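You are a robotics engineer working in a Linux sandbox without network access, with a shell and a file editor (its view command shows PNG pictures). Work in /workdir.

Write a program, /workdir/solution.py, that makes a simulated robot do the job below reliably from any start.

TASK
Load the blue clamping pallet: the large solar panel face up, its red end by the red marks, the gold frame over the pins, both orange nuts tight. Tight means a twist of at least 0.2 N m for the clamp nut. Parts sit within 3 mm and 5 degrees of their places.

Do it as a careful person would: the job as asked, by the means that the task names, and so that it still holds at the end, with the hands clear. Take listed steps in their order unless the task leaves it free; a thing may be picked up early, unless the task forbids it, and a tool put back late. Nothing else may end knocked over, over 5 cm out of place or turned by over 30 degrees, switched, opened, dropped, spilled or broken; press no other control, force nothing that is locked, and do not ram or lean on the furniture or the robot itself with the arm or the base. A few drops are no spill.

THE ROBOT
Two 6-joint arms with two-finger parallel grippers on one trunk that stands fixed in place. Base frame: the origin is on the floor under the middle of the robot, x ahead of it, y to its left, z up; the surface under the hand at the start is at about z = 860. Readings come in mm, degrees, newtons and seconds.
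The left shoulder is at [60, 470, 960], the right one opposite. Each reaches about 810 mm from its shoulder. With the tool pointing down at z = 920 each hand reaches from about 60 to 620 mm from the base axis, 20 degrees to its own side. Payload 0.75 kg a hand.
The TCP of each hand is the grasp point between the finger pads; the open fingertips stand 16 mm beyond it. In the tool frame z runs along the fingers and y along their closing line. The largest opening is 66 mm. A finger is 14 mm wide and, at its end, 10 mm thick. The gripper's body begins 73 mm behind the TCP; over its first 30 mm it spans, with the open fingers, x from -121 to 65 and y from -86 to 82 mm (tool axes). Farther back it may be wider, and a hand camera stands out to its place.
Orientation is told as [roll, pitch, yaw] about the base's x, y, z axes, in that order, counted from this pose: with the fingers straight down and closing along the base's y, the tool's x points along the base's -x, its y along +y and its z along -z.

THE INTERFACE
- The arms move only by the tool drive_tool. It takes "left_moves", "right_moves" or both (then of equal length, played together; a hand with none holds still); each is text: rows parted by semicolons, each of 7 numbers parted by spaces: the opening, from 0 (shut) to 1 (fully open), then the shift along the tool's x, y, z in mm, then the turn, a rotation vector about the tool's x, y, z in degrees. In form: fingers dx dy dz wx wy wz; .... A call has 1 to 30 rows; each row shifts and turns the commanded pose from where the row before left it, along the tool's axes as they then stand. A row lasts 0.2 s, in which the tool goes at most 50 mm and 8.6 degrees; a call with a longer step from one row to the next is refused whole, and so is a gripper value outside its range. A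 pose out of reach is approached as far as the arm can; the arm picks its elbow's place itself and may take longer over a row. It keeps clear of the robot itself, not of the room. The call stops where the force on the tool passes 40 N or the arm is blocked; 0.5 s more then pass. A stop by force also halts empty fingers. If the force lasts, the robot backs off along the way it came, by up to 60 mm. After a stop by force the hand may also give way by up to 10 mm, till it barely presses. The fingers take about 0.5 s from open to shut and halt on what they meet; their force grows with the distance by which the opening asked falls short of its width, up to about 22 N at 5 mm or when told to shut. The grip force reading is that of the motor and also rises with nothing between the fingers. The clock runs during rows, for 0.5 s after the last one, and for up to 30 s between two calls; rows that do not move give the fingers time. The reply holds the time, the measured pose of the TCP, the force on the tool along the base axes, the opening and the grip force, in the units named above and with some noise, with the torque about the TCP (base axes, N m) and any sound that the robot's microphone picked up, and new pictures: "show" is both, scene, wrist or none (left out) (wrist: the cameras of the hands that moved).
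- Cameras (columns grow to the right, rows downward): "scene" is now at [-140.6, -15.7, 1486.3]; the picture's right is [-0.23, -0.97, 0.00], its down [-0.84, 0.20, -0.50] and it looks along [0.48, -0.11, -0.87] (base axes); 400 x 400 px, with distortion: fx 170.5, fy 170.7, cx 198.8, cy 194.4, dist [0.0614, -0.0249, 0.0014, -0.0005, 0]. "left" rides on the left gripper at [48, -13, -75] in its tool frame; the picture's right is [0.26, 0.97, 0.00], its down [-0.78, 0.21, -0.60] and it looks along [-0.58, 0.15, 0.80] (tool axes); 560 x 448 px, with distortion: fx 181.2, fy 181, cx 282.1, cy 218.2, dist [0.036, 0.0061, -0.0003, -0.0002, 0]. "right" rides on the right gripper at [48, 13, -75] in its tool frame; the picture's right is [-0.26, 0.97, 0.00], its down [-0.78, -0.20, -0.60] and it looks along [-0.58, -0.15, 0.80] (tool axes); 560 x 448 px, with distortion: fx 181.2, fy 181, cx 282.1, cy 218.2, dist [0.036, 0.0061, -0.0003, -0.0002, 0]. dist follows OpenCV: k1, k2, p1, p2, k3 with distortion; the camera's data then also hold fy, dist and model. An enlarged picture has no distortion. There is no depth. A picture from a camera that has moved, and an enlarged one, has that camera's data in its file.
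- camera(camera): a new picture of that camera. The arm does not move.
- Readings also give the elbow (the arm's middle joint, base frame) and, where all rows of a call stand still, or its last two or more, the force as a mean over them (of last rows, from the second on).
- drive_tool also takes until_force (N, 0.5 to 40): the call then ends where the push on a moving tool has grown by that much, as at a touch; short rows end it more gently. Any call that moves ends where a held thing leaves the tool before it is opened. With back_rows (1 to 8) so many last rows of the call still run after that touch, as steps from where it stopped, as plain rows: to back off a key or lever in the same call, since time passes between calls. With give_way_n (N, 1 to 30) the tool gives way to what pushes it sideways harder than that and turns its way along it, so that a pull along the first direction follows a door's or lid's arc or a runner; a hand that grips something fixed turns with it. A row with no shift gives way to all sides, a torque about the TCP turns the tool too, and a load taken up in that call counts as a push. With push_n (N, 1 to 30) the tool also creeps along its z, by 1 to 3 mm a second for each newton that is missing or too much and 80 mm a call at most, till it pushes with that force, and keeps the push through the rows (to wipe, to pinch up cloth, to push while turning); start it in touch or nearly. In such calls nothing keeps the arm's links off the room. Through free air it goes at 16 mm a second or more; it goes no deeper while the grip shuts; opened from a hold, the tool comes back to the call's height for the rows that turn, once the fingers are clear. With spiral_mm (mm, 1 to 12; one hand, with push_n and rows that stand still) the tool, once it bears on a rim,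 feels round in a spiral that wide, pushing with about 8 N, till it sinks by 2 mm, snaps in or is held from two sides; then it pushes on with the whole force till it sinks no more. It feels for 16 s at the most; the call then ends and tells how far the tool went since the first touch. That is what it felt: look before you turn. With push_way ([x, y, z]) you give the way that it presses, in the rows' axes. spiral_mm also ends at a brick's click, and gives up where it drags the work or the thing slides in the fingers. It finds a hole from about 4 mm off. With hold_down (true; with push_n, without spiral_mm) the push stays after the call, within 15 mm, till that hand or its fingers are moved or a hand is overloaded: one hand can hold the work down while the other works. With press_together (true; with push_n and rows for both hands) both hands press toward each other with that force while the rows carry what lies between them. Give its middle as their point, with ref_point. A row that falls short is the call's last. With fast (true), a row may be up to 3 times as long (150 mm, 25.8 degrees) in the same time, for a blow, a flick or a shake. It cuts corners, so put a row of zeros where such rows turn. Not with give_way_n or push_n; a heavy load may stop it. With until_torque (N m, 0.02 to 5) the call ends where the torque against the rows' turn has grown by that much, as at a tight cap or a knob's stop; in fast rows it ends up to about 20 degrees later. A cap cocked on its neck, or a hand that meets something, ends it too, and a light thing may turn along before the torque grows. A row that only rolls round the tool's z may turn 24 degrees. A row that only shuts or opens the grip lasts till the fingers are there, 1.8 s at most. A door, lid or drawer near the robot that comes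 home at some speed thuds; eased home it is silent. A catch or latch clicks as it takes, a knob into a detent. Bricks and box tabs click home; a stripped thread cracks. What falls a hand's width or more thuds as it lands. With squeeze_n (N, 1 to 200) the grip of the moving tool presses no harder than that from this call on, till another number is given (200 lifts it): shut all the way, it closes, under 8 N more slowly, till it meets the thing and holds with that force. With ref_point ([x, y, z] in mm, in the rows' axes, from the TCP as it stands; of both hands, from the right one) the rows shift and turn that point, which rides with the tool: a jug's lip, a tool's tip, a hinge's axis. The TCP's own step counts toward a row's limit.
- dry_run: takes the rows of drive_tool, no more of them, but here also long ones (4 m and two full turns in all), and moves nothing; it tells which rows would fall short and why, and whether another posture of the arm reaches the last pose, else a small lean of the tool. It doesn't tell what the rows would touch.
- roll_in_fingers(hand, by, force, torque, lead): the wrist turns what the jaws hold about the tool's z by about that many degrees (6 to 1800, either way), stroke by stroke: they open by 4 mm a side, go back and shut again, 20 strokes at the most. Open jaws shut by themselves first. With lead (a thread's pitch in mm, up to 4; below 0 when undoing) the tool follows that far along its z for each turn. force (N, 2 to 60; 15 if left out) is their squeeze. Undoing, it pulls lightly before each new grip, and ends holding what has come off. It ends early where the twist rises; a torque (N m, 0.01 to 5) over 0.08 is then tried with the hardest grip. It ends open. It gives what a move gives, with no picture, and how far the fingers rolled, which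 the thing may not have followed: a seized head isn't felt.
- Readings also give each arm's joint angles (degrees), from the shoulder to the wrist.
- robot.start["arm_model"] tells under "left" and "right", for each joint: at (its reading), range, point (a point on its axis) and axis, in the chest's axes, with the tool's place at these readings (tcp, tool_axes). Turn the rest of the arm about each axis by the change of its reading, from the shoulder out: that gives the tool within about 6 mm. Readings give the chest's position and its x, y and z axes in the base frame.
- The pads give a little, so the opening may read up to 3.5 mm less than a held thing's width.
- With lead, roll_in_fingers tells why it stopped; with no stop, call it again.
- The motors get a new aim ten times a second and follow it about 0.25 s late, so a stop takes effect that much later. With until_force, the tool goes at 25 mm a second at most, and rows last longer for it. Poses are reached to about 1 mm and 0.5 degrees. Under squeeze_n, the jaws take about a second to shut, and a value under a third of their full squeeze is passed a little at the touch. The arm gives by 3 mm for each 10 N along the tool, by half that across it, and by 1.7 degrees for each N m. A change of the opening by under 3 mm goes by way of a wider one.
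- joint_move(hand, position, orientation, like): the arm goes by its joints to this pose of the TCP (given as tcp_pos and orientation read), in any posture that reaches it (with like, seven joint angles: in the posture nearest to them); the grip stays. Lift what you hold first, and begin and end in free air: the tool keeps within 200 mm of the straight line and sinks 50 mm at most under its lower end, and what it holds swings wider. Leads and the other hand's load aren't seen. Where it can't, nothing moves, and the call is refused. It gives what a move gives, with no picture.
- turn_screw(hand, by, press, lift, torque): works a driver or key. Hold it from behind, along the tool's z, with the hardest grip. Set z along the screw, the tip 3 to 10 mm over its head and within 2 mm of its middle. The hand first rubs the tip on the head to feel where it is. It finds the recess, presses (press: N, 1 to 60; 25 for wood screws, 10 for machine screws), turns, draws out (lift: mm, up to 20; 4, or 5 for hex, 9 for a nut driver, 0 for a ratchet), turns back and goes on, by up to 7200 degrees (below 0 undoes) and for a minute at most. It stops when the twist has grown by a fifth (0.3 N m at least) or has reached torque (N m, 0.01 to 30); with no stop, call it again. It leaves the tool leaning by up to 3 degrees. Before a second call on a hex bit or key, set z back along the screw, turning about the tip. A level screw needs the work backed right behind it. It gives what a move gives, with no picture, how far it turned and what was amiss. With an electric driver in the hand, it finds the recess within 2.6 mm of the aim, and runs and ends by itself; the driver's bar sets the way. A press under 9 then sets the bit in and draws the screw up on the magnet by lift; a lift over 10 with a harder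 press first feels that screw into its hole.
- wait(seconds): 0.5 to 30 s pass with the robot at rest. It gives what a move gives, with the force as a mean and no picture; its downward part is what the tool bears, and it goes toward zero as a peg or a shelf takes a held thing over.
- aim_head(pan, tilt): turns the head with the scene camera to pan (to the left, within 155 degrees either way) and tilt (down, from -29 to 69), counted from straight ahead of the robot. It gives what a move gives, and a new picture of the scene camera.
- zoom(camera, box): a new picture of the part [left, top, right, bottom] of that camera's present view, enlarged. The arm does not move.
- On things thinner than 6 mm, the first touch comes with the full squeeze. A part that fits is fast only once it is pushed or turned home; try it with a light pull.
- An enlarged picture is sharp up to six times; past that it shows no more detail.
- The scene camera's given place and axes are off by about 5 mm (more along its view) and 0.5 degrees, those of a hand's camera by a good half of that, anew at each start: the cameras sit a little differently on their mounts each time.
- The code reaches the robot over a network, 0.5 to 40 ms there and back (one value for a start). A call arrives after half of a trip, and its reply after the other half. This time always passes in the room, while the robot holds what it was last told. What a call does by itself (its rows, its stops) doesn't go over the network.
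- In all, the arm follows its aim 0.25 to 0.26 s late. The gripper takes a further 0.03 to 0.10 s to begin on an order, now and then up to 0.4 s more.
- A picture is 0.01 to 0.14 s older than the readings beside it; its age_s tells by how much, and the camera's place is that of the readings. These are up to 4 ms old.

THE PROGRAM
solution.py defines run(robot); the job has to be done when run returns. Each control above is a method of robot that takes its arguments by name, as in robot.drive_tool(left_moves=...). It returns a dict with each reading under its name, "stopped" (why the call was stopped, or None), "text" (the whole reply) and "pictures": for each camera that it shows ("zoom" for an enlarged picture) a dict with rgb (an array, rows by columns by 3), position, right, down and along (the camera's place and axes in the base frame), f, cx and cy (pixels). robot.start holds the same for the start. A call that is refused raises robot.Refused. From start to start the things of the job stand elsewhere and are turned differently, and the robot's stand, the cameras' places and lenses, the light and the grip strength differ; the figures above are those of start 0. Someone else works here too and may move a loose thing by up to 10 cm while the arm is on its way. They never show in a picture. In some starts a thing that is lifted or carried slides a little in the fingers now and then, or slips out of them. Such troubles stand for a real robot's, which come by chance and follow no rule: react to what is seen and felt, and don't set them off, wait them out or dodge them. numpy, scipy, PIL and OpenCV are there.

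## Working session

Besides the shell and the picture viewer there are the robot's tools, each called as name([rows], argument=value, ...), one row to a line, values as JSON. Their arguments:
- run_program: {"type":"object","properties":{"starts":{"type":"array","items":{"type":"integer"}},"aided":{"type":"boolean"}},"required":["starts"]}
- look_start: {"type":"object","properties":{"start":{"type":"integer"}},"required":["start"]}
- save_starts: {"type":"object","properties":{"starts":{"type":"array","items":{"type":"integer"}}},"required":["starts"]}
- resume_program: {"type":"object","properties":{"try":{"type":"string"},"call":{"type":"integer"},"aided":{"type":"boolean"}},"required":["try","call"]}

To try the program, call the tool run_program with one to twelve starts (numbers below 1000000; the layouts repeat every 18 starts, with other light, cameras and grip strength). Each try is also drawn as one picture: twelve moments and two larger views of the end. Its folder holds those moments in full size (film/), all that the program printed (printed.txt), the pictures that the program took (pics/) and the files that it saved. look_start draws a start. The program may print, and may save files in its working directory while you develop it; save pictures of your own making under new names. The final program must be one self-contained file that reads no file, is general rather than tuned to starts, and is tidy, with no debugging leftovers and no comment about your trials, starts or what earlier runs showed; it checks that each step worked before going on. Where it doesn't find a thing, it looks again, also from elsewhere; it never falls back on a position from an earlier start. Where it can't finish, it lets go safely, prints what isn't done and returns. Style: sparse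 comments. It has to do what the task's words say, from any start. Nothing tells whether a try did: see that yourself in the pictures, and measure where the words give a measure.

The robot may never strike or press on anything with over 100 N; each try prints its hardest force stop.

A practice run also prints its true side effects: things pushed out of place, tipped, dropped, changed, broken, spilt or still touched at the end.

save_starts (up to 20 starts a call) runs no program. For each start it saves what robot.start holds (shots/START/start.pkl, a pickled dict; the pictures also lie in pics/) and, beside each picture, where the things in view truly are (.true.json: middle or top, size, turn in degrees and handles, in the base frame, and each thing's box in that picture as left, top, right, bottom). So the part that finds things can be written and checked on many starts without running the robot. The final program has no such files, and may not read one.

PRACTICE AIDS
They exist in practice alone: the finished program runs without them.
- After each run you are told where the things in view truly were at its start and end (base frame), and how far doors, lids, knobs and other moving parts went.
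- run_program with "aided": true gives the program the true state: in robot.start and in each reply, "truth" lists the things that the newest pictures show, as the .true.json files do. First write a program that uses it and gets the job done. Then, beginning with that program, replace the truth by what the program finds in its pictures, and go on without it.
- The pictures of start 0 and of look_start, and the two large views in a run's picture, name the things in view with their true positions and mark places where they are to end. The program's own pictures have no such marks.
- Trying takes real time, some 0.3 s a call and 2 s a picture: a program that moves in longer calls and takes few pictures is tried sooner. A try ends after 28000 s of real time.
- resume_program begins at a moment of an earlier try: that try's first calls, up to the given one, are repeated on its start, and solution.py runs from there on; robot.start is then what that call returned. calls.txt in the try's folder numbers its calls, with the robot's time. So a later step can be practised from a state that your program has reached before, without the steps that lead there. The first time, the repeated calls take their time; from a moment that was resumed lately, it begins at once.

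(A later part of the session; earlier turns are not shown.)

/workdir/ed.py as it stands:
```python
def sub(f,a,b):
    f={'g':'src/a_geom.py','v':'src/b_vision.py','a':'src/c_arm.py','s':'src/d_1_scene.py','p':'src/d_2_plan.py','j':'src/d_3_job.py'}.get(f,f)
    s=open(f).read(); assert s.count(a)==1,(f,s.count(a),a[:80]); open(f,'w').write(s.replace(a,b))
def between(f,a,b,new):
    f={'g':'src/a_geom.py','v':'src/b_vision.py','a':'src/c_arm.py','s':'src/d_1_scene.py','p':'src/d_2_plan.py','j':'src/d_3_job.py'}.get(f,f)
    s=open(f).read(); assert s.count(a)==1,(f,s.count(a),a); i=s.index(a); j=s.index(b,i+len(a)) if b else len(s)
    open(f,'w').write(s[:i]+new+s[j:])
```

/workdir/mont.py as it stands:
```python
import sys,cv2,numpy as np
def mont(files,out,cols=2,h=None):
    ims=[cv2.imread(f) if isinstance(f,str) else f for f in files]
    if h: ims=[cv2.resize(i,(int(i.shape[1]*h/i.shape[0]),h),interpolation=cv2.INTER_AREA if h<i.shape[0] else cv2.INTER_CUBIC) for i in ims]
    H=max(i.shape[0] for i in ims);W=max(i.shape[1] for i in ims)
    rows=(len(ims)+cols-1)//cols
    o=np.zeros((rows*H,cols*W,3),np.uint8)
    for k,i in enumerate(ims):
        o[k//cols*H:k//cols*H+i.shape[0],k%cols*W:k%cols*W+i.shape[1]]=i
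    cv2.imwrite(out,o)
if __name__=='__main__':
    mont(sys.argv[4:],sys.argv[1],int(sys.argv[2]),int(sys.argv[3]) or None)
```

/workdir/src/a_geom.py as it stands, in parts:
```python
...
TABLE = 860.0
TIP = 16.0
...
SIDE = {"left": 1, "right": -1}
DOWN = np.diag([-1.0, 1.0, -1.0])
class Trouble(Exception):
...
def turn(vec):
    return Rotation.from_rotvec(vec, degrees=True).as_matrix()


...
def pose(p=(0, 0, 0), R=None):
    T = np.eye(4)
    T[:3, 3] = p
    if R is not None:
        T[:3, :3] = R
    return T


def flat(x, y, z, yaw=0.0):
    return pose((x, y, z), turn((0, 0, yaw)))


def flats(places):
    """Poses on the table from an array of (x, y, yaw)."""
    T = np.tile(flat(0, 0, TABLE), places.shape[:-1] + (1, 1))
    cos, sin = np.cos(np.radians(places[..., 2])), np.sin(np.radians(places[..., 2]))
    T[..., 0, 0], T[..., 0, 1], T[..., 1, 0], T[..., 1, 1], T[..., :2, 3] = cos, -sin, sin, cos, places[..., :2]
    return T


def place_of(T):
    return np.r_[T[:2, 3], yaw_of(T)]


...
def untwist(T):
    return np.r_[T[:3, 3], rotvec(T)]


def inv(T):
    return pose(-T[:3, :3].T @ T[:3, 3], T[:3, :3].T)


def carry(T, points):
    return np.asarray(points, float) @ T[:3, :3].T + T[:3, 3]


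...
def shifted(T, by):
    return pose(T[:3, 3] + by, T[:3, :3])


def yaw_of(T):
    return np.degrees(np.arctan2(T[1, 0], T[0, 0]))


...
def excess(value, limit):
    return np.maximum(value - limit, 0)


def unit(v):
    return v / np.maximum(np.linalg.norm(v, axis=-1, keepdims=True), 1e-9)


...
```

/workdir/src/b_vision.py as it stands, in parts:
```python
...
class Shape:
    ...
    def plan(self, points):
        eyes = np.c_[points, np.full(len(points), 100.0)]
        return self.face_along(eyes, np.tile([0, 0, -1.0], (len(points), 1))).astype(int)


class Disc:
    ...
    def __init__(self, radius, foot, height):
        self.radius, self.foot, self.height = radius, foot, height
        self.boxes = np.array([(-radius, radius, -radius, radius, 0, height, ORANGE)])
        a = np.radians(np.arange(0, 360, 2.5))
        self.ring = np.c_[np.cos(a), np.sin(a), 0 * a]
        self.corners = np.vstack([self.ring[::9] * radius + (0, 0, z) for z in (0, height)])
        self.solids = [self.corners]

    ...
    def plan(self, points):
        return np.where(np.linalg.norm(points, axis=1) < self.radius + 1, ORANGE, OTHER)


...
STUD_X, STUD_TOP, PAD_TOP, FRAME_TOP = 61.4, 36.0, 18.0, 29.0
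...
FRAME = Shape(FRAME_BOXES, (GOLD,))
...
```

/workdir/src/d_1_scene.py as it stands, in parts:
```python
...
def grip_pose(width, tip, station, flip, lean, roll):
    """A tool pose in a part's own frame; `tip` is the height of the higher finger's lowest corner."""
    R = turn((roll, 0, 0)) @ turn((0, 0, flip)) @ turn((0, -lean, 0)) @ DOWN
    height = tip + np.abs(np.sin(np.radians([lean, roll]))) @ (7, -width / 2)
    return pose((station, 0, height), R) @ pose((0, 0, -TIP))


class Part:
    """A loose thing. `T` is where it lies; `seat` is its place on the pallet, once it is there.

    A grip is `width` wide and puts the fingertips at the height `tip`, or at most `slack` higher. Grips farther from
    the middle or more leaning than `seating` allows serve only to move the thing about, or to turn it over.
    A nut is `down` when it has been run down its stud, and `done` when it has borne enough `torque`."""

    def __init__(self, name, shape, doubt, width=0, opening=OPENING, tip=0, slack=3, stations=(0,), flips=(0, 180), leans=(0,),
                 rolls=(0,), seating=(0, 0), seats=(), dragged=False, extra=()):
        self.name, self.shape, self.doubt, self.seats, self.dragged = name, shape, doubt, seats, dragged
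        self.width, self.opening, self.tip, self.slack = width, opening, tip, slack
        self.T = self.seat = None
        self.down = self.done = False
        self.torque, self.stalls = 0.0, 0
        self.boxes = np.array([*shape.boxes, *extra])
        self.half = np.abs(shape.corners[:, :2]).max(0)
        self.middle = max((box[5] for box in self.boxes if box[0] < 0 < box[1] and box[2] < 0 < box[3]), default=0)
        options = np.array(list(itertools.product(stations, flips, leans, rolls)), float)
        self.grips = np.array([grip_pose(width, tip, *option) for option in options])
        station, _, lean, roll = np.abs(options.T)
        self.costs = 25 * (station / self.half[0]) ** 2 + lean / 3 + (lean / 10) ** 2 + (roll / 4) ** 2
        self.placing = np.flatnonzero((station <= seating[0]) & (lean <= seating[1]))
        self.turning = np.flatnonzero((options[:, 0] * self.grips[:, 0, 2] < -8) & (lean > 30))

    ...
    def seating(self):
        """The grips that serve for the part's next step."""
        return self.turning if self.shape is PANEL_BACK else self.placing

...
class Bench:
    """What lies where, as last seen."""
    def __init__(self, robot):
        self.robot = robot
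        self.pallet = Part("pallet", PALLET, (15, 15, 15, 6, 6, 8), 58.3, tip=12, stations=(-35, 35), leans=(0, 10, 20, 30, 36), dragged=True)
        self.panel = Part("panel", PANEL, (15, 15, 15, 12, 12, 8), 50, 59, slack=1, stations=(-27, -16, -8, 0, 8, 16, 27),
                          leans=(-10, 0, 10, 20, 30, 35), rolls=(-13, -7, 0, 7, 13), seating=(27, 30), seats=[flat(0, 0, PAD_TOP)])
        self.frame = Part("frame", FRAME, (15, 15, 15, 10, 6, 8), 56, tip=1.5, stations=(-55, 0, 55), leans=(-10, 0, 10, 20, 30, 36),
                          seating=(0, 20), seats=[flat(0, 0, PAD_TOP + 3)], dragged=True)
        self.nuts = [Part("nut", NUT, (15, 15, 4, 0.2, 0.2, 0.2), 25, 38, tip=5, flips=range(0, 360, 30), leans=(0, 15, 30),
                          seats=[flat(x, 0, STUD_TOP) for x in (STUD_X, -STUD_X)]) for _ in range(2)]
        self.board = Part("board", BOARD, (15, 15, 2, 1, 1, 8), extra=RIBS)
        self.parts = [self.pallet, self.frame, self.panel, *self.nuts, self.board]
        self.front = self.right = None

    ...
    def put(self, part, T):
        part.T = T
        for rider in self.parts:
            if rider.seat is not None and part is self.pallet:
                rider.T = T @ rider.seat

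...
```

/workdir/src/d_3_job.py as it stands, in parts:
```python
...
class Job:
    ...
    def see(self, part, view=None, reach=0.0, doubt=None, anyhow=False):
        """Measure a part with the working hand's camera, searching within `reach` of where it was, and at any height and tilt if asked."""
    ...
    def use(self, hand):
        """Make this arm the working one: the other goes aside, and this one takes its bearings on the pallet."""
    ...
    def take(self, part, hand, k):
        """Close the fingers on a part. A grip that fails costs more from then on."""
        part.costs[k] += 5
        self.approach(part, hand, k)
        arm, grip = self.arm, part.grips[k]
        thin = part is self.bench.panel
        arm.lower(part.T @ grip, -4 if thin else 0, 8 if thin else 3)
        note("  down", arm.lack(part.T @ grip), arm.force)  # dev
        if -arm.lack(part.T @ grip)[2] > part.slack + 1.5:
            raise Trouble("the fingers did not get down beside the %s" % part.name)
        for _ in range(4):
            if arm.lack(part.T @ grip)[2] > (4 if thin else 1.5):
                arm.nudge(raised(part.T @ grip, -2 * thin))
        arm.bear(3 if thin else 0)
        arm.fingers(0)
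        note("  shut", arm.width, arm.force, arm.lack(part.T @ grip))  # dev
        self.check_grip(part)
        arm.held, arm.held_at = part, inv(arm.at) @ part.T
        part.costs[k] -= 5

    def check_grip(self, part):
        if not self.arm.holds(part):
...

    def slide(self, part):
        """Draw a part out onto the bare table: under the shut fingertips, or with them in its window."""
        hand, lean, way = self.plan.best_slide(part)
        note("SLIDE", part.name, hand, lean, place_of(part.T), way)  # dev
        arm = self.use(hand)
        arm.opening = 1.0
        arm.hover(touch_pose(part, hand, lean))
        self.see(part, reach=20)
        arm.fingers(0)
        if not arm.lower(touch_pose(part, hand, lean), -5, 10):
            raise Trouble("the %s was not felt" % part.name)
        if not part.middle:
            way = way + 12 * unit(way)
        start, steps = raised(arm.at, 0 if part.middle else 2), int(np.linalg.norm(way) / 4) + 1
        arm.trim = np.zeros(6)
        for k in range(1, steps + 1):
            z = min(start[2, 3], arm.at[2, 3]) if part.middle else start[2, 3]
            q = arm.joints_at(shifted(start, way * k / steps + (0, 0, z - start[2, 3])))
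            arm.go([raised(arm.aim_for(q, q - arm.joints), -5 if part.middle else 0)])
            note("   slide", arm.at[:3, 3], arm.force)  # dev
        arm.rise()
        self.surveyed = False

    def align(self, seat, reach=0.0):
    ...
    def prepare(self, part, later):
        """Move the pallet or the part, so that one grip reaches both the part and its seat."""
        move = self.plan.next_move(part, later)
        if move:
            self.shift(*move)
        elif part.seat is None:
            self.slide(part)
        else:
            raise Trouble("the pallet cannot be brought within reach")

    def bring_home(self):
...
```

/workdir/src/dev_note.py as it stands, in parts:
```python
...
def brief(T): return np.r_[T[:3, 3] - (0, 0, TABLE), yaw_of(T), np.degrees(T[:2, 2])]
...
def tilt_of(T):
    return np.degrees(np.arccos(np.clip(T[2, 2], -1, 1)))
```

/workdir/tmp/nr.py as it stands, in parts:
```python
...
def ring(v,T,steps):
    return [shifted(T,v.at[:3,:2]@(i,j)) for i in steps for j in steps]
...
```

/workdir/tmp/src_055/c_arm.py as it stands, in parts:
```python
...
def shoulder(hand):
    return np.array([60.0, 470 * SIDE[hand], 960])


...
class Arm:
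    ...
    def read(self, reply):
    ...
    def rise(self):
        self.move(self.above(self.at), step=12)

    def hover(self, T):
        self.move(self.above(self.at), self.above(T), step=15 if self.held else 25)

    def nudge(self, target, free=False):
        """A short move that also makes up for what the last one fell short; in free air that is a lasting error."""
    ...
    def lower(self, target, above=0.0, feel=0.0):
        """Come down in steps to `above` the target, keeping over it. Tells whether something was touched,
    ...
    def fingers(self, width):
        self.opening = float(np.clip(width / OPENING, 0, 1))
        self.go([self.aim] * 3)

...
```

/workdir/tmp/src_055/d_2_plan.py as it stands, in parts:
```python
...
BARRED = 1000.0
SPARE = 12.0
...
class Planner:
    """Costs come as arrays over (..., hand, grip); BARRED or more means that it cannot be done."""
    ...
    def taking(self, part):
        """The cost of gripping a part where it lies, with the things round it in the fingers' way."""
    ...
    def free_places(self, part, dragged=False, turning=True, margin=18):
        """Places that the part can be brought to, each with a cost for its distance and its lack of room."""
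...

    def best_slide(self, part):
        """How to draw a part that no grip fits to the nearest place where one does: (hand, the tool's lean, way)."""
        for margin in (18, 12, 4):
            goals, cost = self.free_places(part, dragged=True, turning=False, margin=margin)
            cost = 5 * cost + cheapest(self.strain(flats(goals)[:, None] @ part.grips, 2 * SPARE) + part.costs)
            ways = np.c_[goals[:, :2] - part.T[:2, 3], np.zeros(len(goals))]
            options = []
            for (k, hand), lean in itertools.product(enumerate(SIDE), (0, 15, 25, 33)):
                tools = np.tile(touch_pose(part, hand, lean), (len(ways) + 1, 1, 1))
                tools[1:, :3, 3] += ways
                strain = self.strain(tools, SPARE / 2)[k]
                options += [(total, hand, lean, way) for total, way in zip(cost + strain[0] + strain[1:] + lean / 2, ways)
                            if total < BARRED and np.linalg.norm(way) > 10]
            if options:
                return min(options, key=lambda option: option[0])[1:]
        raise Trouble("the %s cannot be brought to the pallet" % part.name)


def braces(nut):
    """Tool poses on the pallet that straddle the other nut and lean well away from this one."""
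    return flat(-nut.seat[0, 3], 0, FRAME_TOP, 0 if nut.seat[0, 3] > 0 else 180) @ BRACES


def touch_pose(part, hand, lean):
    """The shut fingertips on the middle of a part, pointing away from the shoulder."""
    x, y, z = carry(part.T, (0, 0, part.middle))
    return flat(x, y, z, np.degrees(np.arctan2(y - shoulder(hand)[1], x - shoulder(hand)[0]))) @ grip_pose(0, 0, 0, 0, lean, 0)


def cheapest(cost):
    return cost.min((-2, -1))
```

```bash
cd /workdir && grep -h -B6 "SLIDE frame" runs/046_start11[1257]/log.txt runs/049_start135/log.txt runs/053_start1{08,09,11}/log.txt runs/058_start1{12,18,20}/log.txt | grep "fit frame\|SLIDE\|PLAN" | sed 's/  */ /g' | cut -c1-110
```

```text
#176 fit frame 41 411 1.0 [329.52 -61.19 11.87 -15.14 -6.55 -23.75] [0.11 0.05 0.21 0.49 0.31 0.06]
#177 fit frame 42 304 1.0 [330.14 -60.02 12.67 -15.07 -6.57 -24.16] [0.09 0.05 0.18 0.47 0.24 0.05]
#177 PLAN frame [1099.97 inf inf]
#177 SLIDE frame right 0 [330.14 -60.02 -15.07] [ 35.86 -79.74 0. ]
#255 fit frame 53 368 0.94 [505.92 107.48 13.31 6.9 -2.34 22.63] [0.2 0.1 0.33 1.16 0.28 0.08]
#256 fit frame 54 288 0.97 [ 506.68 106.73 13.61 -173.05 -2.99 25.09] [0.11 0.05 0.23 0.51 0.15 0.06]
#256 PLAN frame [2240.57 inf inf]
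#256 SLIDE frame left 15 [ 506.68 106.73 -173.05] [21.32 74.33 0. ]
#315 fit frame 85 324 0.84 [379.24 -22.73 12.02 101.85 21.87 4.6 ] [0.28 0.61 0.41 0.17 0.2 0.29]
#316 fit frame 86 337 0.88 [378.71 -23. 12.09 -78.09 21.82 4.57] [0.22 0.49 0.32 0.14 0.16 0.23]
#316 PLAN frame [1184.36 inf inf]
#316 SLIDE frame left 15 [378.71 -23. -78.09] [ 39.29 115.13 0. ]
#253 fit frame 52 378 0.99 [445.64 106.89 12.77 22.84 -9.18 22.52] [0.11 0.07 0.28 0.57 0.22 0.06]
#254 fit frame 53 328 0.99 [446.45 105.8 13.69 22.8 -9.33 22.87] [0.09 0.05 0.21 0.44 0.16 0.05]
#254 PLAN frame [1079.18 inf inf]
#254 SLIDE frame left 0 [446.45 105.8 22.8 ] [ 2.55 84.94 0. ]
#156 fit frame 34 270 1.0 [ 472.96 116.1 11.94 -168.48 -4.39 22.48] [0.19 0.08 0.43 0.75 0.27 0.08]
#157 fit frame 35 270 1.0 [473.49 115.44 12.23 11.52 -4.51 22.64] [0.14 0.06 0.32 0.58 0.21 0.06]
#157 PLAN frame [1085.81 inf inf]
#157 SLIDE frame left 0 [473.49 115.44 11.52] [-16.49 64.36 0. ]
#254 fit frame 58 276 0.82 [320.98 14.55 14.3 -4.1 1.72 24.29] [0.22 0.75 0.43 0.17 0.27 0.44]
#255 fit frame 59 306 0.9 [320.36 13.01 14.26 -4.07 1.77 24.37] [0.15 0.53 0.3 0.12 0.2 0.32]
#255 PLAN frame [1079.48 inf inf]
#255 SLIDE frame left 0 [320.36 13.01 -4.07] [ 6.64 62.96 0. ]
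#299 fit frame 65 315 0.99 [321.32 72.1 12.97 163.13 7.54 23.64] [0.21 0.08 0.37 0.65 0.23 0.09]
#300 fit frame 66 314 0.99 [320.97 70.63 12.86 -16.99 7.55 23.93] [0.16 0.06 0.29 0.47 0.18 0.07]
#300 PLAN frame [1078.13 inf inf]
#300 SLIDE frame left 0 [320.97 70.63 -16.99] [ 6.03 65.35 0. ]
#129 PLAN frame [1544.06 inf inf]
#129 SLIDE frame left 25 [560.07 50.77 79.99] [-14.07 107.77 0. ]
#254 fit frame 47 325 0.96 [376.76 58.73 12.43 -78.14 -23.98 -5.16] [0.18 0.08 0.31 0.62 0.18 0.07]
#255 fit frame 48 325 0.96 [378.52 57.87 12.62 -78.09 -24. -5.17] [0.14 0.06 0.22 0.46 0.13 0.05]
#255 PLAN frame [1144.27 inf inf]
#255 SLIDE frame left 0 [378.52 57.87 -78.09] [ 27.48 280.67 0. ]
#131 fit frame 32 253 1.0 [301.64 -59.53 12.93 166.99 -5.6 -22.65] [0.12 0.09 0.3 0.51 0.4 0.13]
#132 fit frame 33 251 1.0 [302.4 -58.59 13.52 167. -5.59 -22.77] [0.1 0.07 0.24 0.4 0.3 0.1 ]
#132 PLAN frame [1085.09 inf inf]
#132 SLIDE frame right 0 [302.4 -58.59 167. ] [ 73.6 -81.18 0. ]
#292 fit frame 52 316 0.98 [500.16 104.55 13.12 5.11 -1.9 24.71] [0.19 0.08 0.35 0.76 0.22 0.08]
#293 fit frame 53 309 0.96 [ 499.43 105.79 13.35 -174.84 -1.94 24.89] [0.15 0.06 0.27 0.56 0.16 0.07]
#293 PLAN frame [2247.95 inf inf]
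#293 SLIDE frame left 15 [ 499.43 105.79 -174.84] [-11.43 75.08 0. ]
#190 fit frame 49 339 1.0 [389.6 47.63 11.72 7.75 -3.15 22.66] [0.1 0.08 0.3 0.6 0.25 0.07]
#191 fit frame 50 339 1.0 [388.75 49.03 11.86 7.77 -3.11 22.65] [0.07 0.06 0.21 0.46 0.18 0.05]
#191 PLAN frame [inf inf inf]
#191 SLIDE frame left 0 [388.75 49.03 7.77] [10.25 63.67 0. ]
#507 fit frame 122 303 0.94 [345.11 200.14 11.98 93.13 -22.46 -0.84] [0.16 0.08 0.34 0.71 0.2 0.07]
#508 fit frame 123 315 0.97 [346.45 199.9 12.56 -86.81 -22.67 -0.77] [0.13 0.06 0.25 0.55 0.16 0.05]
#508 PLAN frame [inf inf inf]
#508 SLIDE frame left 0 [346.45 199.9 -86.81] [ 3.55 194.99 0. ]
```

```bash
cd /workdir && cp -r src tmp/src_059 && cat > tmp/rest.py <<'E'
exec(open('/workdir/dv.py').read())
from scipy.optimize import linprog
def note(*a): pass
def height(parts,xy):
    pts=np.c_[xy,np.full(len(xy),TABLE)]
    h=np.zeros(len(xy))
    for p in parts:
        local=carry(inv(p.T),pts)[...,None,:]
        B=p.boxes
        over=((local[...,:2]>B[:,[0,2]])&(local[...,:2]<B[:,[1,3]])).all(-1)
        h=np.maximum(h,np.where(over,B[:,5],0).max(-1))
    return h
def rest(part,others,x,y,yaw):
    us,vs=(np.linspace(-h,h,int(h)+1) for h in part.half)
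    uv=np.array([(u,v) for u in us for v in vs])
    if part.name=='frame': uv=uv[~((abs(uv[:,0])<39.6)&(abs(uv[:,1])<20.1))]
    R=np.eye(3)
    for it in range(3):
        P=np.c_[uv,np.zeros(len(uv))]@(R@turn((0,0,yaw))).T
        h=height(others,P[:,:2]+(x,y))
        r=linprog([1,0,0],A_ub=-np.c_[np.ones(len(P)),P[:,:2]],b_ub=-h,bounds=[(None,None)]*3)
        a,b,c=r.x
        n=unit(np.array([-b,-c,1]));ax=np.cross((0,0,1),n)
        R=turn(unit(ax)*np.degrees(np.arcsin(np.linalg.norm(ax))))
    return pose((x,y,TABLE+a),R@turn((0,0,yaw)))
def bench0():
    b=Bench(None);b.front=215.;b.right=-400
    b.pallet.T=flat(373,-69,TABLE,17);b.board.T=flat(331,-283,TABLE,-92);b.frame.T=flat(411,69,TABLE,-11)
    b.nuts[0].T=flat(395,197,TABLE);b.nuts[1].T=flat(461,155,TABLE);b.panel.T=flat(450,-200,TABLE,90)
    return b
if __name__=='__main__':
    b=bench0();pl=Planner(b);rng=np.random.default_rng(0)
    for sup,rx,ry in((b.board,100,85),(b.pallet,90,70)):
        out=[]
        for i in range(400):
            u,v,a=rng.uniform(-rx,rx),rng.uniform(-ry,ry),rng.uniform(-90,90)
            x,y,_=carry(sup.T,(u,v,0))
            b.panel.T=rest(b.panel,[b.board,b.pallet],x,y,yaw_of(sup.T)+a)
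            t=pl.taking(b.panel)
            if t.min()>=BARRED: out.append((abs(v),abs(u),a*np.sign(u*v),b.panel.T[2,3]-TABLE,tilt_of(b.panel.T),t.min()))
        print(sup.name,len(out),'of 400')
        for o in sorted(out): print('  v %3.0f u %3.0f a %4.0f z %2.0f tilt %2.0f cost %.0f'%o)
E
python3 tmp/rest.py | awk 'ORS=NR%3?" |":"\n"'
```

```text
board 56 of 400 |  v  11 u  96 a  -64 z  8 tilt 19 cost 1032 |  v  12 u  29 a   -1 z 11 tilt 16 cost 1126
  v  13 u  28 a   -5 z 12 tilt 15 cost 1119 |  v  14 u  28 a    7 z 12 tilt 15 cost 1082 |  v  14 u  79 a  -83 z 10 tilt 23 cost 1053
  v  16 u  77 a  -90 z 10 tilt 25 cost 1061 |  v  19 u  87 a   60 z  8 tilt 19 cost 1033 |  v  20 u  84 a  -60 z 10 tilt 23 cost 1053
  v  21 u  37 a   -1 z 13 tilt 22 cost 1046 |  v  22 u  88 a  -49 z  9 tilt 22 cost 1047 |  v  22 u  79 a  -77 z 10 tilt 25 cost 1061
  v  25 u  74 a  -78 z 12 tilt 29 cost 1073 |  v  27 u  93 a  -58 z  8 tilt 18 cost 1028 |  v  27 u  83 a  -39 z 10 tilt 24 cost 1054
  v  28 u  94 a   50 z  8 tilt 20 cost 1037 |  v  29 u  77 a   89 z 10 tilt 25 cost 1061 |  v  29 u  75 a  -26 z 12 tilt 26 cost 1052
  v  30 u  83 a   77 z  9 tilt 22 cost 1047 |  v  31 u  85 a  -54 z  8 tilt 20 cost 1037 |  v  31 u  87 a   58 z  9 tilt 22 cost 1047
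  v  31 u  99 a   57 z  8 tilt 18 cost 1028 |  v  32 u  90 a  -46 z  8 tilt 19 cost 1032 |  v  35 u  81 a  -53 z  9 tilt 21 cost 1042
  v  35 u  98 a  -18 z  8 tilt 19 cost 1032 |  v  36 u  68 a   -4 z 10 tilt 23 cost 1053 |  v  37 u  91 a   74 z  8 tilt 19 cost 1032
  v  39 u  92 a  -21 z  8 tilt 18 cost 1028 |  v  40 u  98 a  -60 z  2 tilt  6 cost 1028 |  v  42 u  71 a  -30 z  9 tilt 21 cost 1042
  v  43 u  81 a   -1 z  8 tilt 20 cost 1037 |  v  45 u  67 a  -46 z  9 tilt 22 cost 1051 |  v  47 u  12 a   -0 z  8 tilt 18 cost 1029
  v  47 u  69 a   -8 z  8 tilt 18 cost 1029 |  v  51 u  88 a  -68 z  3 tilt  6 cost 1025 |  v  52 u  16 a   -5 z  7 tilt 17 cost 1070
  v  53 u  97 a  -74 z  2 tilt  5 cost 1020 |  v  54 u  87 a  -90 z  8 tilt 19 cost 1032 |  v  56 u   7 a   -4 z  3 tilt  7 cost 1092
  v  57 u  83 a  -52 z  3 tilt  6 cost 1027 |  v  58 u   6 a   -2 z  3 tilt  7 cost 1092 |  v  58 u  27 a   -1 z  3 tilt  7 cost 1092
  v  59 u  33 a   -9 z  3 tilt  6 cost 1094 |  v  62 u  71 a   -3 z  3 tilt  6 cost 1025 |  v  63 u  19 a   11 z  3 tilt  5 cost 1074
  v  63 u  89 a  -66 z  2 tilt  5 cost 1022 |  v  65 u  86 a  -41 z  2 tilt  5 cost 1021 |  v  66 u  72 a    2 z  2 tilt  6 cost 1024
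  v  68 u  94 a   83 z  2 tilt  6 cost 1023 |  v  70 u  62 a  -30 z  3 tilt  6 cost 1026 |  v  75 u  75 a  -43 z  2 tilt  5 cost 1021
  v  77 u  12 a    0 z  0 tilt  0 cost 1050 |  v  79 u  16 a    7 z  2 tilt  5 cost 1019 |  v  79 u  71 a  -41 z  2 tilt  5 cost 1021
  v  80 u  61 a  -31 z  2 tilt  5 cost 1021 |  v  82 u  43 a   13 z  2 tilt  5 cost 1019 |  v  83 u  16 a   15 z  2 tilt  5 cost 1019
pallet 70 of 400 |  v   1 u  74 a   81 z 24 tilt 58 cost 2482 |  v   6 u  86 a  -63 z 13 tilt 30 cost 2466
  v   7 u  88 a  -72 z 11 tilt 28 cost 1170 |  v   8 u  79 a   87 z 20 tilt 51 cost 2258 |  v   9 u  87 a   76 z 18 tilt 46 cost 1132
  v  10 u  63 a  -24 z 30 tilt 50 cost 1286 |  v  11 u  86 a  -66 z 18 tilt 40 cost 2309 |  v  12 u  73 a  -49 z 25 tilt 46 cost 1549
  v  12 u  75 a   89 z 22 tilt 56 cost 2464 |  v  13 u  74 a  -75 z 22 tilt 52 cost 3288 |  v  14 u  74 a  -72 z 22 tilt 52 cost 2633
  v  16 u  78 a  -57 z 20 tilt 43 cost 1088 |  v  17 u  76 a  -71 z 19 tilt 49 cost 2158 |  v  22 u  81 a  -84 z 18 tilt 46 cost 1132
  v  22 u  81 a   88 z 19 tilt 49 cost 2166 |  v  27 u  80 a  -83 z 18 tilt 47 cost 1134 |  v  27 u  73 a  -54 z 19 tilt 39 cost 1066
  v  30 u  77 a  -76 z 18 tilt 47 cost 2542 |  v  31 u  32 a   -3 z 20 tilt 41 cost 1101 |  v  33 u  72 a  -72 z 19 tilt 49 cost 2166
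  v  33 u  41 a    1 z 17 tilt 39 cost 1106 |  v  35 u  46 a   -2 z 16 tilt 36 cost 1098 |  v  36 u  85 a  -69 z  8 tilt 19 cost 1067
  v  36 u  31 a   -5 z 16 tilt 37 cost 1096 |  v  36 u  65 a  -27 z 16 tilt 34 cost 1080 |  v  37 u  89 a  -23 z 10 tilt 23 cost 1051
  v  37 u  65 a  -31 z 15 tilt 32 cost 1075 |  v  37 u  76 a  -20 z 12 tilt 23 cost 1058 |  v  37 u  29 a   -7 z 16 tilt 37 cost 1099
  v  39 u  81 a  -75 z 11 tilt 26 cost 1070 |  v  40 u  76 a  -13 z 11 tilt 27 cost 1073 |  v  42 u  24 a   15 z 13 tilt 28 cost 1054
  v  42 u  60 a  -25 z 12 tilt 26 cost 1068 |  v  42 u  57 a  -22 z 13 tilt 26 cost 1060 |  v  43 u  71 a  -66 z 18 tilt 38 cost 1094
  v  44 u  64 a  -32 z 11 tilt 24 cost 1059 |  v  44 u  86 a  -72 z  7 tilt 16 cost 1097 |  v  44 u  81 a  -60 z  9 tilt 20 cost 2206
  v  45 u   0 a    1 z 12 tilt 29 cost 1073 |  v  46 u  70 a  -16 z 10 tilt 24 cost 1062 |  v  46 u  82 a  -32 z  8 tilt 18 cost 1050
  v  46 u  28 a   11 z 12 tilt 29 cost 1074 |  v  47 u  27 a    5 z 11 tilt 27 cost 1074 |  v  48 u  79 a  -10 z  8 tilt 19 cost 1100
  v  49 u  77 a   85 z 15 tilt 30 cost 2353 |  v  49 u  38 a   -8 z 11 tilt 26 cost 1080 |  v  50 u  78 a  -20 z  7 tilt 16 cost 1121
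  v  50 u  37 a   -0 z 10 tilt 25 cost 1069 |  v  52 u  70 a  -21 z  8 tilt 18 cost 1083 |  v  52 u  67 a   -4 z  7 tilt 17 cost 1076
  v  52 u  85 a  -65 z  7 tilt 16 cost 1073 |  v  54 u  48 a  -36 z 14 tilt 30 cost 1080 |  v  56 u  82 a  -40 z  6 tilt 15 cost 1045
  v  56 u  37 a   34 z 12 tilt 25 cost 1041 |  v  56 u  35 a   17 z 10 tilt 23 cost 1056 |  v  57 u  61 a    5 z  7 tilt 14 cost 1072
  v  59 u  33 a   12 z  7 tilt 12 cost 1042 |  v  59 u  65 a   -3 z  6 tilt 14 cost 1109 |  v  60 u  81 a  -14 z  5 tilt 13 cost 1114
  v  61 u  34 a    1 z  6 tilt 13 cost 1069 |  v  62 u  25 a  -26 z 11 tilt 26 cost 1064 |  v  62 u  69 a  -27 z  6 tilt 14 cost 1055
  v  62 u  73 a  -21 z  6 tilt 13 cost 1115 |  v  63 u  16 a  -18 z 10 tilt 23 cost 1051 |  v  65 u  17 a   -6 z  5 tilt 13 cost 1055
  v  66 u  84 a  -11 z  5 tilt 11 cost 1025 |  v  67 u  81 a  -23 z  5 tilt 11 cost 1041 |  v  68 u  55 a  -19 z  6 tilt 13 cost 1057
  v  68 u  22 a  -28 z 10 tilt 23 cost 1051 |  v  69 u  27 a  -34 z 10 tilt 23 cost 1050 |
```

```bash
cd /workdir && cat > tmp/rest2.py <<'E'
__name__='x'
exec(open('/workdir/tmp/rest.py').read())
b=bench0();pl=Planner(b);rng=np.random.default_rng(0)
b.panel.seat=b.panel.seats[0];b.panel.T=b.pallet.T@b.panel.seat
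b.pallet.T=flat(373,50,TABLE,-70);b.panel.T=b.pallet.T@b.panel.seat;b.nuts[0].T=flat(395,397,TABLE);b.nuts[1].T=flat(461,355,TABLE)
F={r:Part("frame", FRAME, (15, 15, 15, 10, 6, 8), 56, tip=1.5, stations=(-55, 0, 55), leans=(-10, 0, 10, 20, 30, 36),rolls=r,seating=(0, 20), seats=[flat(0, 0, PAD_TOP + 3)], dragged=True) for r in((0,),(-12,0,12),(-20,-10,0,10,20))}
out=[]
for i in range(200):
    u,v,a=rng.uniform(-70,70),rng.uniform(-70,70),rng.normal(0,30)
    x,y,_=carry(b.pallet.T,(u,v,0))
    T=rest(b.frame,[b.pallet,b.panel],x,y,yaw_of(b.pallet.T)+a);cs=[]
    for f in F.values():
        f.T=T;b.frame=b.parts[1]=f;cs.append(pl.taking(f).min())
    if cs[0]>=BARRED: out.append((abs(v),abs(u),a*np.sign(u*v),T[2,3]-TABLE,tilt_of(T),*cs))
print(len(out),[sum(o[k]>=BARRED for o in out) for k in(5,6,7)])
for o in sorted(out): print('v %2.0f u %2.0f a %3.0f z %2.0f tilt %2.0f: %.0f %.0f %.0f'%o)
print()
def P(x,y,z,yaw,a,c):
    n=unit(np.r_[np.radians([a,c]),np.sqrt(1-np.sum(np.radians([a,c])**2))]);ax=np.cross((0,0,1),n)
    return pose((x,y,TABLE+z),turn(unit(ax)*np.degrees(np.arcsin(np.linalg.norm(ax))))@turn((0,0,yaw)))
for pal,fr in (((387.69,115.87,0.09,-150.15),(350.03,142.45,13.4,-147.76,-13.61,21.04)),((377.2,207.68,.64,-171.67),(350.8,244.64,13.18,-168.84,-4.96,24.62)),((361.31,272.04,.58,174.96),(344.15,314.1,11.53,177.71,.63,25.23))):
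    b.put(b.pallet,flat(pal[0],pal[1],TABLE+pal[2],pal[3]));b.nuts[0].T=flat(395,-97,TABLE);b.nuts[1].T=flat(461,-55,TABLE)
    for f in F.values():
        f.T=P(*fr);b.frame=b.parts[1]=f;t=pl.taking(f);print(round(t.min()),end=' ')
    print(untwist(inv(b.pallet.T)@f.T))
E
python3 tmp/rest2.py | awk 'ORS=NR%3?" | ":"\n"'
```

```text
40 [np.int64(40), np.int64(12), np.int64(8)] | v 24 u 50 a  31 z 24 tilt 31: 1137 54 40 | v 24 u  5 a  -4 z 25 tilt 32: 1155 33 33
v 26 u 67 a   7 z 21 tilt 35: 1177 51 52 | v 27 u 16 a  -9 z 22 tilt 35: 1605 1078 51 | v 30 u 68 a  10 z 21 tilt 31: 1102 33 34
v 30 u 64 a -40 z 19 tilt 40: 2618 2152 79 | v 35 u 45 a -11 z 12 tilt 26: 1082 53 50 | v 36 u 68 a  -6 z 12 tilt 25: 1080 52 50
v 39 u 70 a -51 z 12 tilt 25: 2097 55 57 | v 42 u 40 a -20 z 16 tilt 34: 3046 2621 1208 | v 42 u 63 a  -3 z 12 tilt 25: 1071 52 50
v 43 u 64 a -33 z 11 tilt 23: 1059 48 45 | v 44 u 68 a -11 z 12 tilt 25: 1080 52 50 | v 44 u 61 a   1 z 15 tilt 31: 2499 1093 1098
v 45 u 55 a -40 z 15 tilt 33: 2587 1099 70 | v 46 u 46 a -18 z 12 tilt 25: 1066 52 54 | v 47 u 58 a -11 z 12 tilt 25: 1081 52 50
v 49 u 47 a -22 z 11 tilt 24: 1077 50 51 | v 50 u 10 a  -4 z 12 tilt 25: 1066 63 58 | v 51 u 45 a   9 z 12 tilt 24: 2181 51 48
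v 52 u 60 a   2 z 11 tilt 24: 1078 50 40 | v 53 u 36 a -20 z 12 tilt 25: 1082 63 58 | v 53 u 47 a  -9 z 11 tilt 23: 1068 48 45
v 53 u 49 a -15 z 10 tilt 22: 1056 46 44 | v 53 u 44 a -27 z 11 tilt 24: 1075 61 56 | v 53 u 51 a   3 z 11 tilt 23: 2240 1110 1091
v 54 u 47 a   9 z 11 tilt 24: 2181 51 47 | v 54 u 39 a   2 z 11 tilt 23: 2239 1108 61 | v 58 u  4 a   6 z 11 tilt 23: 2322 48 51
v 58 u 27 a -29 z 15 tilt 31: 2867 1502 1269 | v 58 u 56 a   9 z 11 tilt 23: 1059 34 36 | v 58 u 22 a -16 z 11 tilt 23: 1060 59 54
v 59 u 69 a  -7 z  6 tilt 12: 1377 1094 1079 | v 60 u 65 a  14 z 11 tilt 24: 1063 36 38 | v 61 u 58 a -53 z 11 tilt 23: 1059 45 40
v 61 u 16 a -14 z 10 tilt 22: 1057 51 48 | v 62 u 28 a  -0 z  6 tilt 12: 1089 1089 1089 | v 64 u 24 a  -5 z  6 tilt 12: 1077 1077 1077
v 67 u 38 a -38 z 14 tilt 27: 2603 1284 1167 | v 69 u 22 a -28 z 10 tilt 22: 1065 37 38 | 
1066 75 76 [ 19.43 -41.8   13.31  25.92   0.84   2.35] | 1068 65 60 [ 20.77 -40.39  12.54  25.99   0.75   2.78] | 1065 65 60 [ 20.79 -40.39  10.95  26.12   1.02   2.7 ]
```

```bash
cd /workdir && cat > tmp/e1.py <<'E'
exec(open('ed.py').read())
sub('v','''        self.corners = np.vstack([self.ring[::9] * radius + (0, 0, z) for z in (0, height)])
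''','''        self.points = self.corners = np.vstack([self.ring[::9] * radius + (0, 0, z) for z in (0, height)])
''')
sub('s','''A grip is `width` wide and puts the fingertips at the height `tip`, or at most `slack` higher. Grips farther from
    the middle or more leaning than `seating` allows serve only to move the thing about, or to turn it over.''',
'''A grip is `width` wide and puts the fingertips at the height `tip`, or at most `slack` higher. Grips farther from
    the middle, more leaning or more rolled than `seating` allows serve only to move the thing about, or to turn it over.''')
sub('s','rolls=(0,), seating=(0, 0), seats=()','rolls=(0,), seating=(0, 0, 0), seats=()')
sub('s','(station <= seating[0]) & (lean <= seating[1]))','(station <= seating[0]) & (lean <= seating[1]) & (roll <= seating[2]))')
sub('s','seating=(27, 30), seats','seating=(27, 30, 13), seats')
sub('s','''                          seating=(0, 20), seats=[flat(0, 0, PAD_TOP + 3)], dragged=True)''','''                          rolls=(-20, -10, 0, 10, 20), seating=(0, 20, 0), seats=[flat(0, 0, PAD_TOP + 3)], dragged=True)''')
sub('s','self.torque, self.stalls = 0.0, 0','self.torque, self.stalls, self.slides = 0.0, 0, 0')
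between('p','    def best_slide(self, part):','\n\ndef braces','''    def snag(self, part, ways):
        """The cost of drawing a part off what it rests on in these directions: where it hooks, it drags that along."""
        headings = np.radians(np.arange(0, 360, 10))
        steps = np.c_[np.cos(headings), np.sin(headings), 0 * headings][:, None] * np.arange(8, 65, 8)[:, None]
        edges = carry(part.T, part.shape.points[::3]) + steps[..., None, :]
        depth = np.max([other.depth(edges) for other in self.bench.parts if other.T is not None and other is not part], (0, 2, 3))
        return 25 * np.clip(depth - 3, 0, 12)[np.rint(np.degrees(np.arctan2(ways[:, 1], ways[:, 0])) / 10).astype(int)]

    def strokes(self, spot, ways, cost):
        """The ways of moving the shut fingertips on from a spot that a hand can manage: (cost, hand, the tool's lean, way)."""
        options = []
        for (k, hand), lean in itertools.product(enumerate(SIDE), (0, 15, 25, 33)):
            tools = np.tile(touch_pose(spot, hand, lean), (len(ways) + 1, 1, 1))
            tools[1:, :3, 3] += ways
            strain = self.strain(tools, SPARE / 2)[k]
            options += [(total, hand, lean, way) for total, way in zip(cost + strain[0] + strain[1:] + lean / 2, ways)
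                        if total < BARRED and np.linalg.norm(way) > 10]
        return options

    def best_slide(self, part):
        """How to draw a part that no grip fits to the nearest place where one does: (hand, the tool's lean, way)."""
        options = []
        for margin in (18, 12, 4):
            if min((option[0] for option in options), default=np.inf) > 200:
                goals, cost = self.free_places(part, dragged=True, turning=False, margin=margin)
                cost = 5 * cost + cheapest(self.strain(flats(goals)[:, None] @ part.grips, 2 * SPARE) + part.costs)
                ways = np.c_[goals[:, :2] - part.T[:2, 3], np.zeros(len(goals))]
                options += self.strokes(carry(part.T, (0, 0, part.middle)), ways, cost + self.snag(part, ways))
        if not options:
            raise Trouble("the %s cannot be brought to the pallet" % part.name)
        note("  slides", min(option[0] for option in options))  # dev
        return min(options, key=lambda option: option[0])[1:]

    def best_push(self, part):
        """How to push a part that lies between the board's ribs out along them: (hand, the tool's lean, way, spot), or None."""
        board, options = self.bench.board, []
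        x, y, _ = (np.inf,) * 3 if board.T is None else carry(inv(board.T), part.T[:3, 3])
        if abs(x) < 68 and abs(y) < 25:
            behind = np.abs(board.T[:3, 0] @ part.T[:3, :2]) @ part.half + 16
            out = np.arange(65, 111, 5)
            for end in (-1, 1):
                ways = np.outer(end * out - x + end * 6, board.T[:3, 0] * (1, 1, 0))
                gap = self.gap(part, place_of(part.T) + ways, board)
                spot = carry(board.T, (x - end * behind, np.clip(y, -5, 5), 0))
                spot[2] = TABLE + 7.5
                cost = 3 * excess(20, gap) + 0.1 * np.linalg.norm(ways, axis=1) + 0.5 * (110 - out)
                options += [(*option, spot) for option in self.strokes(spot, ways, cost)]
        return min(options, key=lambda option: option[0])[1:] if options else None
''')
between('p','def touch_pose(part, hand, lean):','\n\ndef cheapest','''def touch_pose(spot, hand, lean):
    """The shut fingertips on a spot, pointing away from the shoulder."""
    x, y, _ = spot - shoulder(hand)
    return flat(*spot, np.degrees(np.arctan2(y, x))) @ grip_pose(0, 0, 0, 0, lean, 0)
''')
between('j','    def slide(self, part):','        if not part.middle:\n            way','''    def point_at(self, part, hand, lean):
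        """Take a close look at a part, and shut the fingers over it. Tells their pose on its middle."""
        arm = self.use(hand)
        arm.opening = 1.0
        arm.hover(touch_pose(carry(part.T, (0, 0, part.middle)), hand, lean))
        self.see(part, reach=20)
        arm.fingers(0)
        part.slides += 1
        self.surveyed = False
        return touch_pose(carry(part.T, (0, 0, part.middle)), hand, lean)

    def push(self, part, hand, lean, way, spot):
        """Push a part along with the shut fingertips behind it; that puts no load on what it lies on."""
        note("PUSH", part.name, hand, lean, brief(part.T), way, spot)  # dev
        planned = part.T[:3, 3]
        self.point_at(part, hand, lean)
        arm, start = self.arm, touch_pose(spot + part.T[:3, 3] - planned, hand, lean)
        arm.hover(start)
        if arm.lower(start):
            raise Trouble("the fingers met something behind the %s" % part.name)
        for t in np.linspace(0, 1, int(np.linalg.norm(way) / 5) + 2):
            arm.nudge(shifted(start, way * t))
            note("   slide", arm.at[:3, 3], arm.force)  # dev
        arm.rise()

    def slide(self, part, hand, lean, way):
        """Draw a part out onto the bare table: under the shut fingertips, or with them in its window."""
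        note("SLIDE", part.name, hand, lean, brief(part.T), way)  # dev
        middle, arm = self.point_at(part, hand, lean), self.arm
        if not arm.lower(middle, -5, 10):
            raise Trouble("the %s was not felt" % part.name)
''')
sub('j','''            note("   slide", arm.at[:3, 3], arm.force)  # dev
        arm.rise()
        self.surveyed = False
''','''            note("   slide", arm.at[:3, 3], arm.force)  # dev
        arm.rise()
''')
sub('j','''        elif part.seat is None:
            self.slide(part)
        else:
            raise Trouble("the pallet cannot be brought within reach")
''','''        elif part.seat is not None:
            raise Trouble("the pallet cannot be brought within reach")
        elif part.slides > 7:
            raise Trouble("the %s cannot be freed" % part.name)
        elif push := self.plan.best_push(part):
            self.push(part, *push)
        else:
            self.slide(part, *self.plan.best_slide(part))
''')
sub('j','''        part.costs[k] -= 5
''','''        part.costs[k] -= 5
        part.slides = 0
''')
E
python3 tmp/e1.py && python3 --version && cat > tmp/rest3.py <<'E'
__name__='x'
exec(open('/workdir/tmp/rest.py').read())
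b=bench0();pl=Planner(b)
for u in (0,30,50,55,60,65,70,75,80,90,100,110):
    x,y,_=carry(b.board.T,(-u,5,0))
    b.panel.T=rest(b.panel,[b.board,b.pallet],x,y,yaw_of(b.board.T))
    # keep it in the trough
    if u<70:
        b.panel.T=b.board.T@pose((-u,3,4+25*np.sin(np.radians(13))),turn((13,0,0)))
    t=pl.taking(b.panel);k=np.unravel_index(t.argmin(),t.shape)[1]
    print(u,brief(b.panel.T),t.min(),untwist(b.panel.grips[k]@pose((0,0,TIP),DOWN)),pl.best_push(b.panel))
rng=np.random.default_rng(0)
for sup,rx,ry in((b.board,100,85),(b.pallet,90,70)):
  for i in range(150):
    u,v,a=rng.uniform(-rx,rx),rng.uniform(-ry,ry),rng.uniform(-90,90)
    x,y,_=carry(sup.T,(u,v,0))
    b.panel.T=T=rest(b.panel,[b.board,b.pallet],x,y,yaw_of(sup.T)+a)
    if pl.taking(b.panel).min()>=BARRED and not pl.best_push(b.panel):
        t0=time.time()
        try:
            h,l,w=pl.best_slide(b.panel)
            print(sup.name,'u %.0f v %.0f a %.0f tilt %.0f'%(u,v,a,tilt_of(T)),w[:2].round(),'off downhill %.0f'%np.degrees(np.arccos(unit(w[:2])@unit(T[:2,2]))),'snag',pl.snag(b.panel,w[None]),'%.0fs'%(time.time()-t0))
        except Trouble as e: print(sup.name,'u %.0f v %.0f a %.0f tilt %.0f'%(u,v,a,tilt_of(T)),e)
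E
python3 tmp/rest3.py | sed 's/array//g; s/  */ /g'
```

```text
Python 3.13.15
0 [ 334. -283.1 9.62 -92. -12.88 0.45] 1119.1211297626685 [ 0. 0. -5.62 -13. 0. 0. ] ('right', 0, ([ 3. , 85.95, 0. ]), ([ 332.05, -338.97, 867.5 ]))
30 [ 335.05 -253.12 9.62 -92. -12.88 0.45] 1119.1211297626685 [ 0. 0. -5.62 -13. 0. 0. ] ('right', 0, ([ 1.95, 55.97, 0. ]), ([ 333.09, -308.99, 867.5 ]))
50 [ 335.74 -233.14 9.62 -92. -12.88 0.45] 56.49069911091658 [-27. 0. -1.61 52.64 19.02 166.97] ('right', 0, ([ 1.26, 35.98, 0. ]), ([ 333.79, -289. , 867.5 ]))
55 [ 335.92 -228.14 9.62 -92. -12.88 0.45] 26.343625746697576 [-27. 0. -4.41 -12.97 -9.96 1.13] ('right', 0, ([ 1.08, 30.98, 0. ]), ([ 333.97, -284. , 867.5 ]))
60 [ 336.09 -223.14 9.62 -92. -12.88 0.45] 20.782000209423448 [-27. 0. -3.05 -7. 0. 0. ] ('right', 0, ([ 0.91, 25.98, 0. ]), ([ 334.14, -279.01, 867.5 ]))
65 [ 336.27 -218.14 9.62 -92. -12.88 0.45] 18.915908584116934 [-16. 0. -4.41 -12.97 -9.96 1.13] ('right', 0, ([ 0.73, 20.99, 0. ]), ([ 334.32, -274.01, 867.5 ]))
70 [ 338.44 -213.22 9.71 -92. -13.14 0.46] 13.631323095303657 [-16. 0. -3.05 -7. 0. 0. ] None
75 [ 338.61 -208.22 9.27 -92.62 -12.16 6.03] 14.1430350180752 [-8. 0. -1.83 -6.98 9.99 -0.61] None
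80 [ 338.79 -203.22 8.95 -92.56 -12.25 5.52] 12.563367018566533 [ -8. 0. -5.62 -13. 0. 0. ] None
90 [ 339.14 -193.23 8.35 -92.46 -12.41 4.58] 10.875536654022335 [ 0. 0. -5.62 -13. 0. 0. ] None
100 [ 339.49 -183.24 7.8 -92. 0.39 11.19] 1.6352418993979594e-13 [0. 0. 0. 0. 0. 0.] None
110 [ 339.84 -173.24 2.11 -92. 0.11 3.03] 1.005018812695903 [8. 0. 0. 0. 0. 0.] None
board u -97 v 53 a 74 tilt 5 [42. 13.] off downhill 55 snag [0.] 0s
board u 87 v 54 a -90 tilt 19 [58. 17.] off downhill 108 snag [0.] 1s
board u 71 v -79 a 41 tilt 5 [ 11. 197.] off downhill 132 snag [0.] 1s
board u -75 v 29 a 26 tilt 26 [67. 34.] off downhill 1 snag [0.] 0s
board u -83 v 57 a 52 tilt 6 [40. 17.] off downhill 27 snag [0.] 0s
board u -33 v -59 a -9 tilt 6 [-23. 63.] off downhill 68 snag [0.] 1s
board u -79 v 22 a 77 tilt 25 [74. 30.] off downhill 53 snag [0.] 0s
board u -12 v 77 a -0 tilt 0 [31. -1.] off downhill 90 snag [0.] 0s
board u 86 v -65 a 41 tilt 5 [167. 182.] off downhill 172 snag [194.26] 1s
board u -92 v 39 a 21 tilt 18 [56. 18.] off downhill 1 snag [0.] 0s
board u 89 v -63 a 66 tilt 5 [166. 194.] off downhill 166 snag [275.] 1s
board u 99 v -31 a -57 tilt 18 [144. 36.] off downhill 73 snag [38.68] 2s
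board u 16 v -52 a 5 tilt 17 [-28. 152.] off downhill 82 snag [0.] 1s
board u -77 v -16 a -90 tilt 25 [102. 40.] off downhill 67 snag [0.] 0s
board u 87 v 31 a 58 tilt 22 [ 71. 186.] off downhill 167 snag [274.93] 1s
board u 79 v 14 a -83 tilt 23 [98. 8.] off downhill 89 snag [0.] 1s
board u 98 v -40 a 60 tilt 6 [ 2. 405.] off downhill 148 snag [193.72] 1s
board u 43 v 82 a 13 tilt 5 [29. 4.] off downhill 3 snag [0.] 0s
board u -61 v 80 a 31 tilt 5 [17. 40.] off downhill 38 snag [0.] 0s
board u 6 v 58 a -2 tilt 7 [51. -4.] off downhill 0 snag [0.] 0s
pallet u 68 v 55 a -81 tilt 32 [-112. 181.] off downhill 94 snag [121.09] 0s
pallet u -78 v 38 a 58 tilt 23 [-17. 90.] off downhill 65 snag [0.] 1s
pallet u 68 v 62 a -43 tilt 9 [-140. 15.] off downhill 71 snag [114.79] 0s
pallet u -11 v 38 a 0 tilt 34 [-71. 41.] off downhill 43 snag [0.] 0s
pallet u -64 v -68 a -12 tilt 12 [99. -2.] off downhill 84 snag [0.] 0s
pallet u -63 v -42 a -12 tilt 29 [105. -27.] off downhill 70 snag [0.] 0s
pallet u -5 v 55 a -7 tilt 25 [-72. 22.] off downhill 63 snag [0.] 0s
pallet u 65 v 55 a 2 tilt 24 [-139. 3.] off downhill 70 snag [111.99] 0s
pallet u -62 v -38 a -8 tilt 32 [105. -31.] off downhill 65 snag [0.] 0s
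pallet u 80 v 42 a -68 tilt 25 [-157. 30.] off downhill 130 snag [300.] 1s
pallet u 64 v -51 a 3 tilt 24 [-19. -55.] off downhill 39 snag [0.] 0s
pallet u -19 v 41 a -6 tilt 32 [-63. 41.] off downhill 46 snag [0.] 0s
pallet u 89 v 59 a -38 tilt 13 [-140. 212.] off downhill 54 snag [124.99] 0s
pallet u 47 v -59 a -22 tilt 26 [ -5. -53.] off downhill 1 snag [0.] 0s
pallet u -17 v 52 a -11 tilt 23 [-72. 30.] off downhill 61 snag [0.] 0s
pallet u 74 v -14 a 58 tilt 48 [ -7. -115.] off downhill 89 snag [0.] 0s
pallet u 73 v 35 a -1 tilt 39 [-153. 19.] off downhill 67 snag [0.] 0s
pallet u 70 v 54 a 9 tilt 25 [-124. 162.] off downhill 12 snag [111.91] 0s
pallet u 33 v 48 a 14 tilt 29 [-110. 19.] off downhill 50 snag [0.] 0s
pallet u -24 v 48 a 1 tilt 27 [-56. 35.] off downhill 40 snag [0.] 0s
```

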